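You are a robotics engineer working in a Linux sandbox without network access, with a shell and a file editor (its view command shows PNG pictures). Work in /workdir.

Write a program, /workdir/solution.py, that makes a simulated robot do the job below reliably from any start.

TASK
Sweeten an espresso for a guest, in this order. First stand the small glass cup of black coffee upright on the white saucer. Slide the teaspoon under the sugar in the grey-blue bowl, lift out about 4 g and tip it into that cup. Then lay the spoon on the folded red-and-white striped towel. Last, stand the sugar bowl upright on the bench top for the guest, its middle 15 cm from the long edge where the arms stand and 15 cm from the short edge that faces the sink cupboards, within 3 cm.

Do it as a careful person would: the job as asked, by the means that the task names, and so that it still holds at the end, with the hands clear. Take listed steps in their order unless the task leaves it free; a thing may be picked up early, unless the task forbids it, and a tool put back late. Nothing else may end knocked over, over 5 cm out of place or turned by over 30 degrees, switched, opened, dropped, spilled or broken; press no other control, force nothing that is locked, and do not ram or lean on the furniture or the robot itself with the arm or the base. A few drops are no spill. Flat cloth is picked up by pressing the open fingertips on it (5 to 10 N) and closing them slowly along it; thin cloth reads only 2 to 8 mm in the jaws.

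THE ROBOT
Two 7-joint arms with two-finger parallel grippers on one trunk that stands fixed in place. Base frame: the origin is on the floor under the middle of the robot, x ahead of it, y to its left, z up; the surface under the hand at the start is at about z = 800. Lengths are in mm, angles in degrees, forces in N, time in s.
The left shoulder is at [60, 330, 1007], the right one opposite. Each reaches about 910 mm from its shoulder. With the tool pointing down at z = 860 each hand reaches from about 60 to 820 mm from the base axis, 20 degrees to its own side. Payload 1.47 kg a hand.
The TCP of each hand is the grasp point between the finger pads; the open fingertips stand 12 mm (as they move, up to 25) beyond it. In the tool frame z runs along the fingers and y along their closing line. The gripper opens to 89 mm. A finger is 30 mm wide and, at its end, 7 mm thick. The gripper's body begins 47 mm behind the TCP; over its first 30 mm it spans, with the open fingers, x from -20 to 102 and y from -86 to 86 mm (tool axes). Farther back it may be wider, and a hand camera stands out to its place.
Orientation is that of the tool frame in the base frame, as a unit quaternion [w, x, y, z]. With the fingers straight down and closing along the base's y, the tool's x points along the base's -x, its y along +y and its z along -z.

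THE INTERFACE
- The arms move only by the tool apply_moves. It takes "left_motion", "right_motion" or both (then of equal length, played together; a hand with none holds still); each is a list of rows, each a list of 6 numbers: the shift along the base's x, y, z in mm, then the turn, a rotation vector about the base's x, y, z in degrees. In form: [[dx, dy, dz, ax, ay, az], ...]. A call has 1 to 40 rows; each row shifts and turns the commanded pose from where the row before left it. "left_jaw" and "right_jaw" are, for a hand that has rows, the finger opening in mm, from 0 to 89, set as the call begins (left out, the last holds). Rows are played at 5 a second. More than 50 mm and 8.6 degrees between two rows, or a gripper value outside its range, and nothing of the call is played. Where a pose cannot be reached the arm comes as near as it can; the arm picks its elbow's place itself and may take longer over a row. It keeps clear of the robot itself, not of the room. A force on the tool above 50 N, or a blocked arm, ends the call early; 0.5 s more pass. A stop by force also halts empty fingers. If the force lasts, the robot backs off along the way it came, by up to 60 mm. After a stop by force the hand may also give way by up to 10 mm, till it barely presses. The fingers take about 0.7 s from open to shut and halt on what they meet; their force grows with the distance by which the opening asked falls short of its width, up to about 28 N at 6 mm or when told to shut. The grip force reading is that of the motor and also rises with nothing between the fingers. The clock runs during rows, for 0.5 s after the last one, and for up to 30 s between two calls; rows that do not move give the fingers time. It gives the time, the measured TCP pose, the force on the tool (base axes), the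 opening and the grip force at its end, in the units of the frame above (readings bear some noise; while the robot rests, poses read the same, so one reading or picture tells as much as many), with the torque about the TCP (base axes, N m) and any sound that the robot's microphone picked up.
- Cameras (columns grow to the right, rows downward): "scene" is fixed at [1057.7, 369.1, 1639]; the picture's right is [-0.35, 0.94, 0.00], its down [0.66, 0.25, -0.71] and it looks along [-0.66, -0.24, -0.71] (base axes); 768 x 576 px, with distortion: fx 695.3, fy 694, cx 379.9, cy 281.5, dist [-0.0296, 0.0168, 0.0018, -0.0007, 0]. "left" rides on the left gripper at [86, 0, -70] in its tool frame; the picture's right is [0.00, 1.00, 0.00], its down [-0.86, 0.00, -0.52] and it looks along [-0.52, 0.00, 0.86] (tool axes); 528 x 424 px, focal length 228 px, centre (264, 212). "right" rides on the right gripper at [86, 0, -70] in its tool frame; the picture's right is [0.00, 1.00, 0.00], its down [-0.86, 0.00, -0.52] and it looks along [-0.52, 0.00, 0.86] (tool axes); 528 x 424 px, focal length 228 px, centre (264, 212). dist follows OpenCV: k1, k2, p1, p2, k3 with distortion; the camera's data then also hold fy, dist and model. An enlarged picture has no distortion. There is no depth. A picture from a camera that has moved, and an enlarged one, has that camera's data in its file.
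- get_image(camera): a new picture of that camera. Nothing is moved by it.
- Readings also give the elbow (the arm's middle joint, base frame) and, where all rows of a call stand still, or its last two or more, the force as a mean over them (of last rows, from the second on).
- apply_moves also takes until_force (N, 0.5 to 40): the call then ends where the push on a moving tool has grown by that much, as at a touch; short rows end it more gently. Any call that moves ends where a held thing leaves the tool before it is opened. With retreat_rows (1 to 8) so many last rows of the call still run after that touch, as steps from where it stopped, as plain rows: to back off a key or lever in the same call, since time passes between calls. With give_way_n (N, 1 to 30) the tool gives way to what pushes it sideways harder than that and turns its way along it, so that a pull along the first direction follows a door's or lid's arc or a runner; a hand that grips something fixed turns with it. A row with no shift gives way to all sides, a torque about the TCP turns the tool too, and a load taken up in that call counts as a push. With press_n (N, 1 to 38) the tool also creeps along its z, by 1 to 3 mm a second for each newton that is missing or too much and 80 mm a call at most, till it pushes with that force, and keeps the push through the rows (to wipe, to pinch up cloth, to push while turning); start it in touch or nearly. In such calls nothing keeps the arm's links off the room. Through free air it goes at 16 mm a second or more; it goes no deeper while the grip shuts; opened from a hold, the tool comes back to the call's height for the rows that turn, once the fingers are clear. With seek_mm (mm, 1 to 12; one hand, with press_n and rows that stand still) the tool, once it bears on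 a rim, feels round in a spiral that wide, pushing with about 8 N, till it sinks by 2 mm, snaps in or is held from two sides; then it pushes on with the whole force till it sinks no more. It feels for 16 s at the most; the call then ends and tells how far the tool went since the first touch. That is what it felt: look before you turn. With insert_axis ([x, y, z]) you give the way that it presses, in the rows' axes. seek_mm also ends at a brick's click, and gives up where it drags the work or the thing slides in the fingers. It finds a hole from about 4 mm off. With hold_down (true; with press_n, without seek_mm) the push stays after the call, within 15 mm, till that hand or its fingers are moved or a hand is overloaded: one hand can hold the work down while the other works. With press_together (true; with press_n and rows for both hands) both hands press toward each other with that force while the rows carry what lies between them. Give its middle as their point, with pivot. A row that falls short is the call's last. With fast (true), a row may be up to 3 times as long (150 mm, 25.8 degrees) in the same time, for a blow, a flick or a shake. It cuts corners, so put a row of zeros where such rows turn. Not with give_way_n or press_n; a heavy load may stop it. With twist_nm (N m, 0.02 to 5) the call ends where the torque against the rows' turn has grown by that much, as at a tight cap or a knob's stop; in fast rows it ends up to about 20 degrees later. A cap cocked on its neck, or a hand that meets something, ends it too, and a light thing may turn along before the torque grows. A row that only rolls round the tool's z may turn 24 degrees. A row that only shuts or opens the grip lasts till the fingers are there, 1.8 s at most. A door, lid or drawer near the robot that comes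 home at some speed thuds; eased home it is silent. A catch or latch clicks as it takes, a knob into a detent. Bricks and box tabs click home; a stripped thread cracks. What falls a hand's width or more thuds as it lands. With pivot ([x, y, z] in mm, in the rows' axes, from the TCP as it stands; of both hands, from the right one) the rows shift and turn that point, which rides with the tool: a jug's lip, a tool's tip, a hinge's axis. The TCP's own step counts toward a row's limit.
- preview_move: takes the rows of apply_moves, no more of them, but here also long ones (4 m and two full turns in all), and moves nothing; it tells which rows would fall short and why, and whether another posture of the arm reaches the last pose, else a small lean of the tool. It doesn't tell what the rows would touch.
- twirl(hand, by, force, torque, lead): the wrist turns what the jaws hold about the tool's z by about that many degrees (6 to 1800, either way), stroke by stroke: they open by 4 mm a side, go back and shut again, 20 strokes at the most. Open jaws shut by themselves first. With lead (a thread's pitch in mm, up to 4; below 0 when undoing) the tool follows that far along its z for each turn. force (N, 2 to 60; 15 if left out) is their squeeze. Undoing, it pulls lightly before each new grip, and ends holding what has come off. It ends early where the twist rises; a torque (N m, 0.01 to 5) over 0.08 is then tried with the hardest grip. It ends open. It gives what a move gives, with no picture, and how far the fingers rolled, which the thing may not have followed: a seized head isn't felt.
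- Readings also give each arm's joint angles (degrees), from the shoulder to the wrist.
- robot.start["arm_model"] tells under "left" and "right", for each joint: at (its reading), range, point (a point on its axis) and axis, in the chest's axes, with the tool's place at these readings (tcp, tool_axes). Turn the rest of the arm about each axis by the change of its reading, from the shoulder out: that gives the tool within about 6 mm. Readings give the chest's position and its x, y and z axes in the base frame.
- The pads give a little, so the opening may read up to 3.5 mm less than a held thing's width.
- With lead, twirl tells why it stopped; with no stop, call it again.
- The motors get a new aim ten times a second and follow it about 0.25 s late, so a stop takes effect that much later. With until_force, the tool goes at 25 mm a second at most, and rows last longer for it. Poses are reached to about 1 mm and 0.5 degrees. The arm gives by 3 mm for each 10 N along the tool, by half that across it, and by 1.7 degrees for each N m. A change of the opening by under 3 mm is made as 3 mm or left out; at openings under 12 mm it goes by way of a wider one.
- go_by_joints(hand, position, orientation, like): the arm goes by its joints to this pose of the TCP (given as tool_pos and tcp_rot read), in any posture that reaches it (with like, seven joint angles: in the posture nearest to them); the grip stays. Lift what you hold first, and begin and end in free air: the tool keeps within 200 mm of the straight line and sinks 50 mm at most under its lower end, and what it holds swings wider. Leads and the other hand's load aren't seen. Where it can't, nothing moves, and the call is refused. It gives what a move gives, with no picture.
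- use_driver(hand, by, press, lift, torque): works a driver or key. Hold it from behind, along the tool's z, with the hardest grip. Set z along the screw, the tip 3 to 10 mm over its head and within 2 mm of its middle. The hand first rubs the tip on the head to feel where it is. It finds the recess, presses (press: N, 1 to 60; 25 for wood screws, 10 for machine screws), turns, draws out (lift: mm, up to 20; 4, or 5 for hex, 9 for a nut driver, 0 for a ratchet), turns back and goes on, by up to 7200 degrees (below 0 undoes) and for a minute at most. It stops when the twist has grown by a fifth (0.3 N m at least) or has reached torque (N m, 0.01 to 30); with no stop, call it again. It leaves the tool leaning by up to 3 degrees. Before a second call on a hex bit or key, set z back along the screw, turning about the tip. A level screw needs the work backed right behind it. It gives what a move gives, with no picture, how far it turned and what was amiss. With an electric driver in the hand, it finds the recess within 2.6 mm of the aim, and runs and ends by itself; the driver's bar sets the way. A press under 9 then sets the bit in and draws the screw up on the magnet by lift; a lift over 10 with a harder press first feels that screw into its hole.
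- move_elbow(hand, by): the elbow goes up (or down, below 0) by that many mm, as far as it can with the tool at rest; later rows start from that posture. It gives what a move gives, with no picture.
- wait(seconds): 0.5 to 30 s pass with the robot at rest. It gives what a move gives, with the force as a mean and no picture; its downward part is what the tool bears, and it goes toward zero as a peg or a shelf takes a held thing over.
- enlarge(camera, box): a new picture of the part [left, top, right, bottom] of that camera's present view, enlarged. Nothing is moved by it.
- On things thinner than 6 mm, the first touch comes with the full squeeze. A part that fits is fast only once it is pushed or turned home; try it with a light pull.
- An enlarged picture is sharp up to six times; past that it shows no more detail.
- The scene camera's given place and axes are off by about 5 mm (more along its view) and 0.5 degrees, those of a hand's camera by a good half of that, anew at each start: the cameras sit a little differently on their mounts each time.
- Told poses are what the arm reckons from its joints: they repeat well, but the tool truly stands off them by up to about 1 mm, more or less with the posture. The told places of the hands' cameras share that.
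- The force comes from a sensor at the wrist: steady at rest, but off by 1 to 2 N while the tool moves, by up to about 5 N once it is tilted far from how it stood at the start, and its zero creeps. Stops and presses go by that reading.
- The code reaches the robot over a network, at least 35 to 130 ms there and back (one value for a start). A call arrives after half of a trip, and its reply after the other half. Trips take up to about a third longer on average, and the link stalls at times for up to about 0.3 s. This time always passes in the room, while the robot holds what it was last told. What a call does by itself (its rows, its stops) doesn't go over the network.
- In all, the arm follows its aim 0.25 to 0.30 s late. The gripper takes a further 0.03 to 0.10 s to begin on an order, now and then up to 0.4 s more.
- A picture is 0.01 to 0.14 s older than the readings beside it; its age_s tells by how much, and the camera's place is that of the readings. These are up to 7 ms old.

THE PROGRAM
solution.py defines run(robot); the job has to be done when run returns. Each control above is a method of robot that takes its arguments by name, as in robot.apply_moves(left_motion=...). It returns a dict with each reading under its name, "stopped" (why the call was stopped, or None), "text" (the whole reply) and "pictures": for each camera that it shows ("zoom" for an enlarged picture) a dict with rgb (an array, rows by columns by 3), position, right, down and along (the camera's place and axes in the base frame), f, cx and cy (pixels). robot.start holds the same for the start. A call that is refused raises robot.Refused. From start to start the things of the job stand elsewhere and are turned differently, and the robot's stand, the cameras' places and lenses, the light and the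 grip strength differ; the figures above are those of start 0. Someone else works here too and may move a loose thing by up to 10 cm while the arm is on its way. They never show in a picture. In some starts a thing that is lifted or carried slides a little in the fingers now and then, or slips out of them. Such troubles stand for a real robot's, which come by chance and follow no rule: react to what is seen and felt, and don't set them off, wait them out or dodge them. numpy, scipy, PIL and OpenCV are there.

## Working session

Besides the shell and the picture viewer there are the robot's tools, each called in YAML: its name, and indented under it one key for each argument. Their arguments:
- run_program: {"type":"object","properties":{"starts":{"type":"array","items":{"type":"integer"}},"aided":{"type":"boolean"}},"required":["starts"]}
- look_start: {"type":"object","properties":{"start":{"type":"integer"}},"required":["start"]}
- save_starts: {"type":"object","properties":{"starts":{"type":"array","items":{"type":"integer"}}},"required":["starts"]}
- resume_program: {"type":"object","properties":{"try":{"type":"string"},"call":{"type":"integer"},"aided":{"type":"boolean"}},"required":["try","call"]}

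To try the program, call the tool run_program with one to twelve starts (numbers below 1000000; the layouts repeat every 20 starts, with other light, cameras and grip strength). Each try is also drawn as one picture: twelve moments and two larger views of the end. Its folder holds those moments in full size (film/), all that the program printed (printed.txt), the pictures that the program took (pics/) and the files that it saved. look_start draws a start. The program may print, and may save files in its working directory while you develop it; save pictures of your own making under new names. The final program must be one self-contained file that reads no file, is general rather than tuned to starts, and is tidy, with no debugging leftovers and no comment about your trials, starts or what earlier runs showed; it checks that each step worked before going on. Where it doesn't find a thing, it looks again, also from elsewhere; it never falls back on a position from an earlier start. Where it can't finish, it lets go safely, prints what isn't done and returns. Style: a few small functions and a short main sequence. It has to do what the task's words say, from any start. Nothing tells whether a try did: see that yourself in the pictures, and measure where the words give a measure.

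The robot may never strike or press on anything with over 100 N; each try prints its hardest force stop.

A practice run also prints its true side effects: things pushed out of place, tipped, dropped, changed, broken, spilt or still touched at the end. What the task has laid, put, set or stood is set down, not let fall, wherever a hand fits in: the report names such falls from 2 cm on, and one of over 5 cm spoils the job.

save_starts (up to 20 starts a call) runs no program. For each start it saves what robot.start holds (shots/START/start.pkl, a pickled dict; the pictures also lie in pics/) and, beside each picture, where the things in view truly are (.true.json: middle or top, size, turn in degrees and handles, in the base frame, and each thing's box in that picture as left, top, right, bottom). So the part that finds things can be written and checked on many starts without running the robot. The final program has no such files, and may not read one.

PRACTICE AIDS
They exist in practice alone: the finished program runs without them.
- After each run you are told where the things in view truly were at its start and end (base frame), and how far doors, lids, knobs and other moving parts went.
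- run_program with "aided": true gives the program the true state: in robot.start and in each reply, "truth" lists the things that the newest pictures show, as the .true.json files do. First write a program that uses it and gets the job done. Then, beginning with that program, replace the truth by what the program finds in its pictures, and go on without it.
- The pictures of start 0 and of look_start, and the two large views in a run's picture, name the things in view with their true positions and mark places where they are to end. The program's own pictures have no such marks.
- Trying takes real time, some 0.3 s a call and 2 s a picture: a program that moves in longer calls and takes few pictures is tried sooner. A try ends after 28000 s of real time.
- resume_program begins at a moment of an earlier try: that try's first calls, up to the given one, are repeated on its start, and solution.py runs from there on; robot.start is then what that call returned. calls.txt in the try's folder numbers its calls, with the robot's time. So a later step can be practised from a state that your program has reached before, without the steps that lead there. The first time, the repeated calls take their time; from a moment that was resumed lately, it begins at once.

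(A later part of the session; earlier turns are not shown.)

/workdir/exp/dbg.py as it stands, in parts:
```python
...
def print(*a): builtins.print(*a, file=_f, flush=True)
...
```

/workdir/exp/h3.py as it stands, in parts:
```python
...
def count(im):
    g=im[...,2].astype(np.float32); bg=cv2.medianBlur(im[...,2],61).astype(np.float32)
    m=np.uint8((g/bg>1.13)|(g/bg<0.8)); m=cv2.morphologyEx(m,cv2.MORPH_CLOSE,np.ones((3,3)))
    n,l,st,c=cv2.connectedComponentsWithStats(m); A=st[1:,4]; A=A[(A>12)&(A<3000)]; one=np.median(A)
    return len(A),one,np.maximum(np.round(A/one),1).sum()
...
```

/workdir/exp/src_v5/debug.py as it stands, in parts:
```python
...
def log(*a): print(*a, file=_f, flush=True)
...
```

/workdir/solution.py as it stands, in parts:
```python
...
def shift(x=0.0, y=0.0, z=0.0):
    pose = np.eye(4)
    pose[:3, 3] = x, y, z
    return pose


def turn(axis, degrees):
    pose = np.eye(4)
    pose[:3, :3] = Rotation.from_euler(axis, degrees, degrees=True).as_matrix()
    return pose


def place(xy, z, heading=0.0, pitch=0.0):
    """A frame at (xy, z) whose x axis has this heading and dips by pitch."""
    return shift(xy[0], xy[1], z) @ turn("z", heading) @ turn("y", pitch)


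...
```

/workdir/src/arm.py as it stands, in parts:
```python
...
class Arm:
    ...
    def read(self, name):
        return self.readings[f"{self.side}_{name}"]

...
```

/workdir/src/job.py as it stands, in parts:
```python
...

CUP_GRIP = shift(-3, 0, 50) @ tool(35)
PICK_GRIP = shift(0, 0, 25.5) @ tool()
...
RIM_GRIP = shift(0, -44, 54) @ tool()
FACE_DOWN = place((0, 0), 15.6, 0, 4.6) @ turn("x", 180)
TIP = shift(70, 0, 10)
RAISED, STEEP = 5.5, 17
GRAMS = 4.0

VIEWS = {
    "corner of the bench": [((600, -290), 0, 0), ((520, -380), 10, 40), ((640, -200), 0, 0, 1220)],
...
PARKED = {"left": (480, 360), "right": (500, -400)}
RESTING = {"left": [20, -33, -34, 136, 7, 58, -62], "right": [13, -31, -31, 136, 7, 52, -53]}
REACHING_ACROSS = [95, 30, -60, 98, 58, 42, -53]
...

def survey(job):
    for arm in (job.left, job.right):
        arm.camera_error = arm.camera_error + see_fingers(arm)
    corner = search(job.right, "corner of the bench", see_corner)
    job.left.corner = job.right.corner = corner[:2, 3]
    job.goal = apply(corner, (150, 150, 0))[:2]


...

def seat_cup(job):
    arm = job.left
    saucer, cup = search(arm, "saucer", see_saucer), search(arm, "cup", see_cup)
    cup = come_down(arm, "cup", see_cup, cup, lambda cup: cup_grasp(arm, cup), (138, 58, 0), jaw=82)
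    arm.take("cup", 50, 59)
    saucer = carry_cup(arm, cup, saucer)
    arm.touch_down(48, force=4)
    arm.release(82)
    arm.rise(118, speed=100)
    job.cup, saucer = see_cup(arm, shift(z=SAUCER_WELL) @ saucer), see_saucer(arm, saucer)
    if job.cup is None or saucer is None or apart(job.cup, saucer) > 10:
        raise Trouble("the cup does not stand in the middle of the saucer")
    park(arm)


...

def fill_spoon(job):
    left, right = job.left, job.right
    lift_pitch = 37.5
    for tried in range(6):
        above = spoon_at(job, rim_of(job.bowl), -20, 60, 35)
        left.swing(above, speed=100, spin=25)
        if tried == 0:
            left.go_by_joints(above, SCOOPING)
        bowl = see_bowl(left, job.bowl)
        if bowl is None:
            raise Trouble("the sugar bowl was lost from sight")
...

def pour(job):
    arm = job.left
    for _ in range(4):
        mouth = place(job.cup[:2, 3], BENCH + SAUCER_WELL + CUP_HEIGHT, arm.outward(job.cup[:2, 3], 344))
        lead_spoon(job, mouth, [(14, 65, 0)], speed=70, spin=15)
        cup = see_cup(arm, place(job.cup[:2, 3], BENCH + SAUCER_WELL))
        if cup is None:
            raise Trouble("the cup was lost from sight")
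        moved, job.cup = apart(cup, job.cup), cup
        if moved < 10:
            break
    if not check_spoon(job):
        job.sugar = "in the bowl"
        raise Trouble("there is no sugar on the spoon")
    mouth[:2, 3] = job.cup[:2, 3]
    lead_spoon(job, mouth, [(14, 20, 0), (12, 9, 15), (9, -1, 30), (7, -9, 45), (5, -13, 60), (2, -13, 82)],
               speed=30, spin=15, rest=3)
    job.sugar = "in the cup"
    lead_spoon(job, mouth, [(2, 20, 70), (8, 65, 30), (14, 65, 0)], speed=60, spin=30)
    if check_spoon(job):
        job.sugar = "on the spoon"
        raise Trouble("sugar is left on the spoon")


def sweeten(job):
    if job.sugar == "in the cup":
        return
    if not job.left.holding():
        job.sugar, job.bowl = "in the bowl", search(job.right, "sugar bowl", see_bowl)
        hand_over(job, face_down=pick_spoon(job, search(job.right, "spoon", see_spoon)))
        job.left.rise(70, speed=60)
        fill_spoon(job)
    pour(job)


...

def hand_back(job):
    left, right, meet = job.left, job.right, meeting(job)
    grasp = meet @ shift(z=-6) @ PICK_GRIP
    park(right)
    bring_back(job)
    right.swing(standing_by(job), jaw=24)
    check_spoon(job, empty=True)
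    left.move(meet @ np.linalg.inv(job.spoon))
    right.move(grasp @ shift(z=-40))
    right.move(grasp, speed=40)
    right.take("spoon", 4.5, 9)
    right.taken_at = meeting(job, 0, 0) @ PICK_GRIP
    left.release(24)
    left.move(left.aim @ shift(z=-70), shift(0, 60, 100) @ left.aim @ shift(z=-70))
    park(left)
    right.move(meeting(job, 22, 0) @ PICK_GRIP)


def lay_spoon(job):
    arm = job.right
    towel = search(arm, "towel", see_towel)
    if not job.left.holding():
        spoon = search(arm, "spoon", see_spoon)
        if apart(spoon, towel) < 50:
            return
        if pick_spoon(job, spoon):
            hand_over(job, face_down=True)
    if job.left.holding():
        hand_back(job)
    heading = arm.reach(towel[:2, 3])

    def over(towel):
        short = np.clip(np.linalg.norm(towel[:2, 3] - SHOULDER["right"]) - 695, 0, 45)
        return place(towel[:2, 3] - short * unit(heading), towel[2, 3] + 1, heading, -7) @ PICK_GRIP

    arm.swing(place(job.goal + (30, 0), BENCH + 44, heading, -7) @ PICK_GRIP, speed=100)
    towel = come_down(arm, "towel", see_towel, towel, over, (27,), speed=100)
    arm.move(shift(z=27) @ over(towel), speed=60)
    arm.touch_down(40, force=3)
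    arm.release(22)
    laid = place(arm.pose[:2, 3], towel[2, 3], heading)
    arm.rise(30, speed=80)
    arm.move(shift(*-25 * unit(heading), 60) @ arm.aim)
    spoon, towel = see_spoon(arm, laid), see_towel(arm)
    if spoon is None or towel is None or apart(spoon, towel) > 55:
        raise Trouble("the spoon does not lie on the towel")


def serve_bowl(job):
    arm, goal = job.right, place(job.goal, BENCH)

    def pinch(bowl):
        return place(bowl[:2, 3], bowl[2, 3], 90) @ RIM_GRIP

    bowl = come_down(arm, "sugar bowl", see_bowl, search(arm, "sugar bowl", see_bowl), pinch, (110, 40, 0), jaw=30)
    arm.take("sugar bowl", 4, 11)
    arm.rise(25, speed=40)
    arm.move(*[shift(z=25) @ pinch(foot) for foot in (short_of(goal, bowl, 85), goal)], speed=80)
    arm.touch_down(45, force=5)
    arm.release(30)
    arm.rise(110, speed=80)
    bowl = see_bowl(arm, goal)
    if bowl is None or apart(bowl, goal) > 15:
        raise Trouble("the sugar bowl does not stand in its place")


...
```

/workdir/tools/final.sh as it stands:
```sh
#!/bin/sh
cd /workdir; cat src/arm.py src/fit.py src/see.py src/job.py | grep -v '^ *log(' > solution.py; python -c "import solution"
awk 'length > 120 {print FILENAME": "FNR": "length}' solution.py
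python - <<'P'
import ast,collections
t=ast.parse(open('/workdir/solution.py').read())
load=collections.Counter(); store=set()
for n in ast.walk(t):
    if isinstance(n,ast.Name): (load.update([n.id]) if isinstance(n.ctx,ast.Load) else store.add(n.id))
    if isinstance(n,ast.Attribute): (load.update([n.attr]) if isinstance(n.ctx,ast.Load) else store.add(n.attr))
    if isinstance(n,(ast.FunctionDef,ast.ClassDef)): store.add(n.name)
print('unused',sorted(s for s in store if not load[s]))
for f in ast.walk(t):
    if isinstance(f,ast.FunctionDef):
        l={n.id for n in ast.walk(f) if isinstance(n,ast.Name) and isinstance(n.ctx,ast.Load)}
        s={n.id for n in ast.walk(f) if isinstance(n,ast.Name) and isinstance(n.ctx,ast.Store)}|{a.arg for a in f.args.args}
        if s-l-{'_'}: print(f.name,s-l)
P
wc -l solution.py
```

```bash
cd /workdir && grep -v "rec \|fit\|shades" runs/047_start420/log.txt | sed -n 11,50p | cut -c1-130
```

```text
SEE spoon [ 346.9 -151.3  800.5] -44 err [0.9 1.7]
   288.1 r [ 339. -167.  844.] h -46 F [-0.7, -0.8, 0.1] w 21.6 [ 12 -26  18 168  50  26  31] ez 1292 
SEE spoon [ 346.6 -149.9  800. ] -44 err [0.6 3.1]
   290.4 r [ 341. -159.  845.] h -45 F [-1.2, -2.9, -0.4] w 14.5 [ 13 -25  19 168  51  25  32] ez 1293 
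   292.8 r [ 342. -160.  829.] h -45 F [-1.7, -1.7, 0.8] w 14.5 [ 16 -21  18 168  55  20  27] ez 1299 stopped in row 9 (right hand
   293.7 r [ 342. -159.  829.] h -45 F [-2.5, -3.0, 4.8] w 14.5 [ 16 -20  18 168  56  20  27] ez 1299 
   294.9 r [ 343. -159.  828.] h -45 F [0.2, -0.1, 2.6] w 6.3 [ 16 -20  18 167  56  20  26] ez 1299 
   296.0 r [ 342. -159.  849.] h -45 F [-0.5, -0.4, -0.6] w 6.1 [ 13 -26  19 167  50  26  32] ez 1292 
   298.2 r [ 422. -286.  850.] h -70 F [0.0, -0.2, -0.7] w 6.1 [ -4 -17  10 162  44  21  36] ez 1302 
   299.1 r [ 421. -286.  853.] h -70 F [-0.4, -0.3, -0.8] w 6.1 [ -4 -18  11 162  43  22  37] ez 1302 
   299.9 r [ 421. -286.  853.] h -70 F [-0.4, -0.5, -1.0] w 6.1 [ -4 -18  11 162  43  22  37] ez 1302 
   300.8 r [ 423. -287.  853.] h -70 F [0.0, -0.3, -0.8] w 6.1 [ -4 -18  10 162  43  22  37] ez 1302 
   304.4 r [ 423. -286.  829.] h -70 F [-0.2, -0.6, -0.1] w 3.1 [  0 -12   9 161  50  16  31] ez 1304 stopped in row 15 (right han
   305.6 r [ 422. -286.  830.] h -70 F [0.2, 0.3, 1.3] w 18.9 [  0 -12   9 162  50  16  30] ez 1304 
   307.6 r [ 422. -287.  960.] h -70 F [-0.3, -0.5, -0.5] w 18.9 [-11 -34  11 154  29  44  50] ez 1279 
   308.9 r [ 430. -280.  956.] h -68 F [0.1, 0.1, -0.2] w 22.1 [-18 -19  24 137   9  62  69] ez 1299 
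SEE spoon [ 427.7 -281.6  801.3] -86 err [2.7 0.4]
   313.8 r [ 427. -281.  871.] h -86 F [0.0, 0.2, -0.2] w 22.1 [-21 -12  28 145   8  46  88] ez 1303 
SEE spoon [ 425.1 -281.3  800.5] -89 err [0.1 0.7]
   316.3 r [ 426. -281.  848.] h -89 F [-0.1, -0.2, -0.3] w 22.1 [-21  -9  29 147   7  41  91] ez 1304 
SEE spoon [ 474.6 -312.9  799.7] -90 err [5.6 1.1]
   321.7 r [ 425. -281.  956.] h -89 F [-0.2, -0.1, -0.4] w 22.1 [-20 -21  25 138  10  62  88] ez 1298 
   322.7 r [ 475. -313.  956.] h -90 F [-0.1, 0.0, -0.2] w 22.1 [-23 -11  24 129   5  60  88] ez 1304 
SEE spoon [ 470.  -312.8  800.7] -86 err [1.  1.2]
   327.7 r [ 469. -313.  870.] h -86 F [-0.4, 0.2, -0.2] w 22.1 [-23  -4  25 138   2  45  87] ez 1303 
SEE spoon [ 469.6 -312.4  801.1] -87 err [0.6 1.6]
   330.2 r [ 470. -312.  847.] h -87 F [0.3, -0.2, -0.1] w 22.1 [-22  -1  25 139   0  41  89] ez 1301 
SEE spoon [ 469.2 -312.7  801.2] -86 err [0.2 1.3]
   331.9 r [ 469. -312.  848.] h -86 F [0.0, 0.1, -0.3] w 22.1 [-22  -1  25 139   0  42  89] ez 1300 
   334.8 r [ 470. -312.  826.] h -86 F [0.0, -0.1, -0.3] w 22.1 [-22   3  25 140  -2  38  90] ez 1297 stopped in row 11 (right han
   335.6 r [ 469. -313.  825.] h -86 F [0.1, -0.2, -0.4] w 22.1 [-22   3  25 140  -2  38  90] ez 1297 
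   337.3 r [ 469. -313.  825.] h -86 F [0.0, -0.3, -0.4] w 6.7 [-22   3  25 140  -2  38  90] ez 1297 
   338.3 r [ 469. -313.  848.] h -86 F [0.1, 0.1, -0.7] w 6.7 [-22  -1  25 139   0  42  89] ez 1301 
   339.6 r [ 430. -280.  848.] h -81 F [-0.1, 0.0, -0.9] w 6.7 [-19  -8  27 146   5  41  85] ez 1304 
   343.4 r [ 457. -282.  869.] h 28 F [-0.2, -0.2, -0.5] w 6.7 [ -7  -9  13 146   8  37 -29] ez 1304 
   347.1 r [604. -34. 868.] h 29 F [0.1, 0.0, -0.5] w 6.7 [ 11  31  21  96 -14  49   8] ez 1234 
   towel size (155.54302978515625, 138.92367553710938)
SEE towel [607.5 -29.9 816. ] 0 err [3.5 1.1]
   348.1 r [605. -32. 869.] h 29 F [0.0, -0.2, -0.7] w 6.7 [ 11  31  21  95 -14  49   8] ez 1233 
   351.8 r [604. -32. 843.] h 29 F [0.2, -0.1, 0.4] w 6.7 [ 12  33  20  96 -15  46   9] ez 1226 stopped in row 15 (right hand): th
```

```bash
cd /workdir && python - <<'E'
import glob,re,numpy as np
n=0
for f in sorted(glob.glob('runs/0*/log.txt')):
    k=int(f.split('/')[1][:3])
    L=open(f).read().split('\n')
    if k<22 or not any(l.startswith('STEP seat_cup') for l in L): continue
    n+=1; bowl=None; step=''
    for i,l in enumerate(L):
        if l.startswith('STEP'): step=l[5:]
        if l.startswith('SEE bowl') and 'None' not in l and bowl is None: bowl=np.array(l.split('[')[1].split(']')[0].split(),float)
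        if l.startswith('TROUBLE the spoon slipped out of the left'):
            P=[re.match(r'\s+([\d.]+) l \[(.*?)\]',x) for x in L[:i]]; P=[p for p in P if p]
            g=lambda p:(np.array(p[2].split(),float)-(*bowl[:2],800)).astype(int)
            nx=next((x for x in L[i:] if x.startswith('SEE spoon [')),None)
            print(f.split('/')[1],step,g(P[-2]),'->',g(P[-1]),'landed',nx and (np.array(nx.split('[')[1].split(']')[0].split(),float)-(*bowl[:2],800)).astype(int), L[i-1][:9]=='BY JOINTS')
print(n)
E
```

```text
030_start209 lay_spoon [   2 -179  251] -> [   2 -179   82] landed [  20 -209    0] False
031_start213 sweeten [   8 -179   71] -> [   8 -179  122] landed [  21 -218    0] False
031_start215 lay_spoon [   5 -180  251] -> [   6 -180  155] landed [ -48 -167    0] False
037_start305 sweeten [   8 -183  142] -> [  6 -99 169] landed [  -5 -118   23] False
037_start309 sweeten [   3 -182   71] -> [   3 -182  119] landed [  22 -214    1] False
040_start305 sweeten [   8 -183  142] -> [   8 -178  143] landed [  -7 -146    0] False
041_start213 sweeten [   8 -179  143] -> [   5 -118  163] landed [   2 -156    1] False
66
```

```bash
cd /workdir && python - <<'E'
p='src/job.py'; s=open(p).read()
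def rep(old,new):
    global s
    assert s.count(old)==1,old; s=s.replace(old,new)
rep('''CUP_GRIP = shift(-3, 0, 50)''','''# Poses of the hand, in the frame of the thing that it holds.
CUP_GRIP = shift(-3, 0, 50)''')
rep('''FACE_DOWN = place((0, 0), 15.6, 0, 4.6) @ turn("x", 180)
TIP = shift(70, 0, 10)
RAISED, STEEP = 5.5, 17
GRAMS = 4.0

VIEWS = {''','''
FACE_DOWN = place((0, 0), 15.6, 0, 4.6) @ turn("x", 180)  # how the spoon rests when it is turned over
TIP = shift(70, 0, 10)
RAISED, STEEP = 5.5, 17  # pitch of a spoon that lies face down, and of one that is propped on something
GRAMS = 4.0

# Viewpoints to search from, one after the other.
VIEWS = {''')
rep('''RESTING = {''','''
# Arm postures, as joint angles.
RESTING = {''')
rep('''def survey(job):
''','''def survey(job):
    """Calibrates the hands' cameras and finds the guest's place from the bench's corner."""
''')
rep('''def seat_cup(job):
''','''def seat_cup(job):
    """The left hand stands the cup on the saucer."""
''')
rep('''def fill_spoon(job):
''','''def fill_spoon(job):
    """Scoops, and tips back and scoops again, until the spoonful looks like 4 g."""
''')
rep('''def pour(job):
''','''def pour(job):
    """Turns the spoon over its tip inside the cup's mouth, and checks that it was full before and is empty after."""
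''')
rep('''def sweeten(job):
''','''def sweeten(job):
    """The right hand fetches the spoon for the left, which fills it and tips it into the cup."""
''')
rep('''def hand_back(job):
''','''def hand_back(job):
    """The right hand takes the spoon by its neck, out of the left."""
''')
rep('''def lay_spoon(job):
''','''def lay_spoon(job):
    """The right hand lays the spoon face up on the towel."""
''')
rep('''def serve_bowl(job):
''','''def serve_bowl(job):
    """The right hand carries the bowl by its rim, clear of the box under it, to the guest's place."""
''')
open(p,'w').write(s)
E
tools/final.sh; cp solution.py exp/solution_final_v2.py; sed -n '/^def pick_spoon/,/^def meeting/p' solution.py
```

```text
unused ['_', '__init__', 'run']
see_towel {'_', '_near'}
1058 solution.py
def pick_spoon(job, spoon):
    """The right hand takes the spoon to the place that is free for the bowl; tells whether it lay face down.

    On the bare bench a raised handle means face down, so a spoon that lay awkwardly is put there and taken anew."""
    arm = job.right
    for _ in range(3):
        spoon = come_down(arm, "spoon", see_spoon, spoon, lambda spoon: spoon_grasp(job, spoon), (130, 45, 22),
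                          along_fingers=True, jaw=22)
        pitch, spoon = pitch_of(spoon), settled(spoon)
        lean, _ = leaning(job, spoon)
        arm.move(shift(z=22) @ spoon_grasp(job, spoon), jaw=15 if lean else 22)
        arm.follow([shift(z=-25 if pitch > STEEP else -45) @ arm.aim], speed=12, until_force=3 + 0.2 * lean)
        arm.rise(0.5 - 0.1 * lean)
        arm.take("spoon", 3.5, 9)
        free = place(job.goal, BENCH, bearing(spoon[:2, 0]) + arm.reach(job.goal) - arm.reach(spoon[:2, 3]))
        landing = free @ np.linalg.inv(spoon) @ arm.aim
        arm.rise(135 if spoon[1, 3] > job.bowl[1, 3] - 90 else 22, speed=60)
        arm.move(shift(z=arm.aim[2, 3] - landing[2, 3]) @ landing, speed=100)
        arm.taken_at = landing
        if not lean and (abs(pitch) < RAISED or (pitch < STEEP and apart(spoon, free) < 30)):
            return pitch > RAISED
        put_back(arm)
        arm.rise(130, speed=100)
        spoon = free
    raise Trouble("the spoon could not be taken squarely")


def meeting(job, height=38, pitch=28):
```

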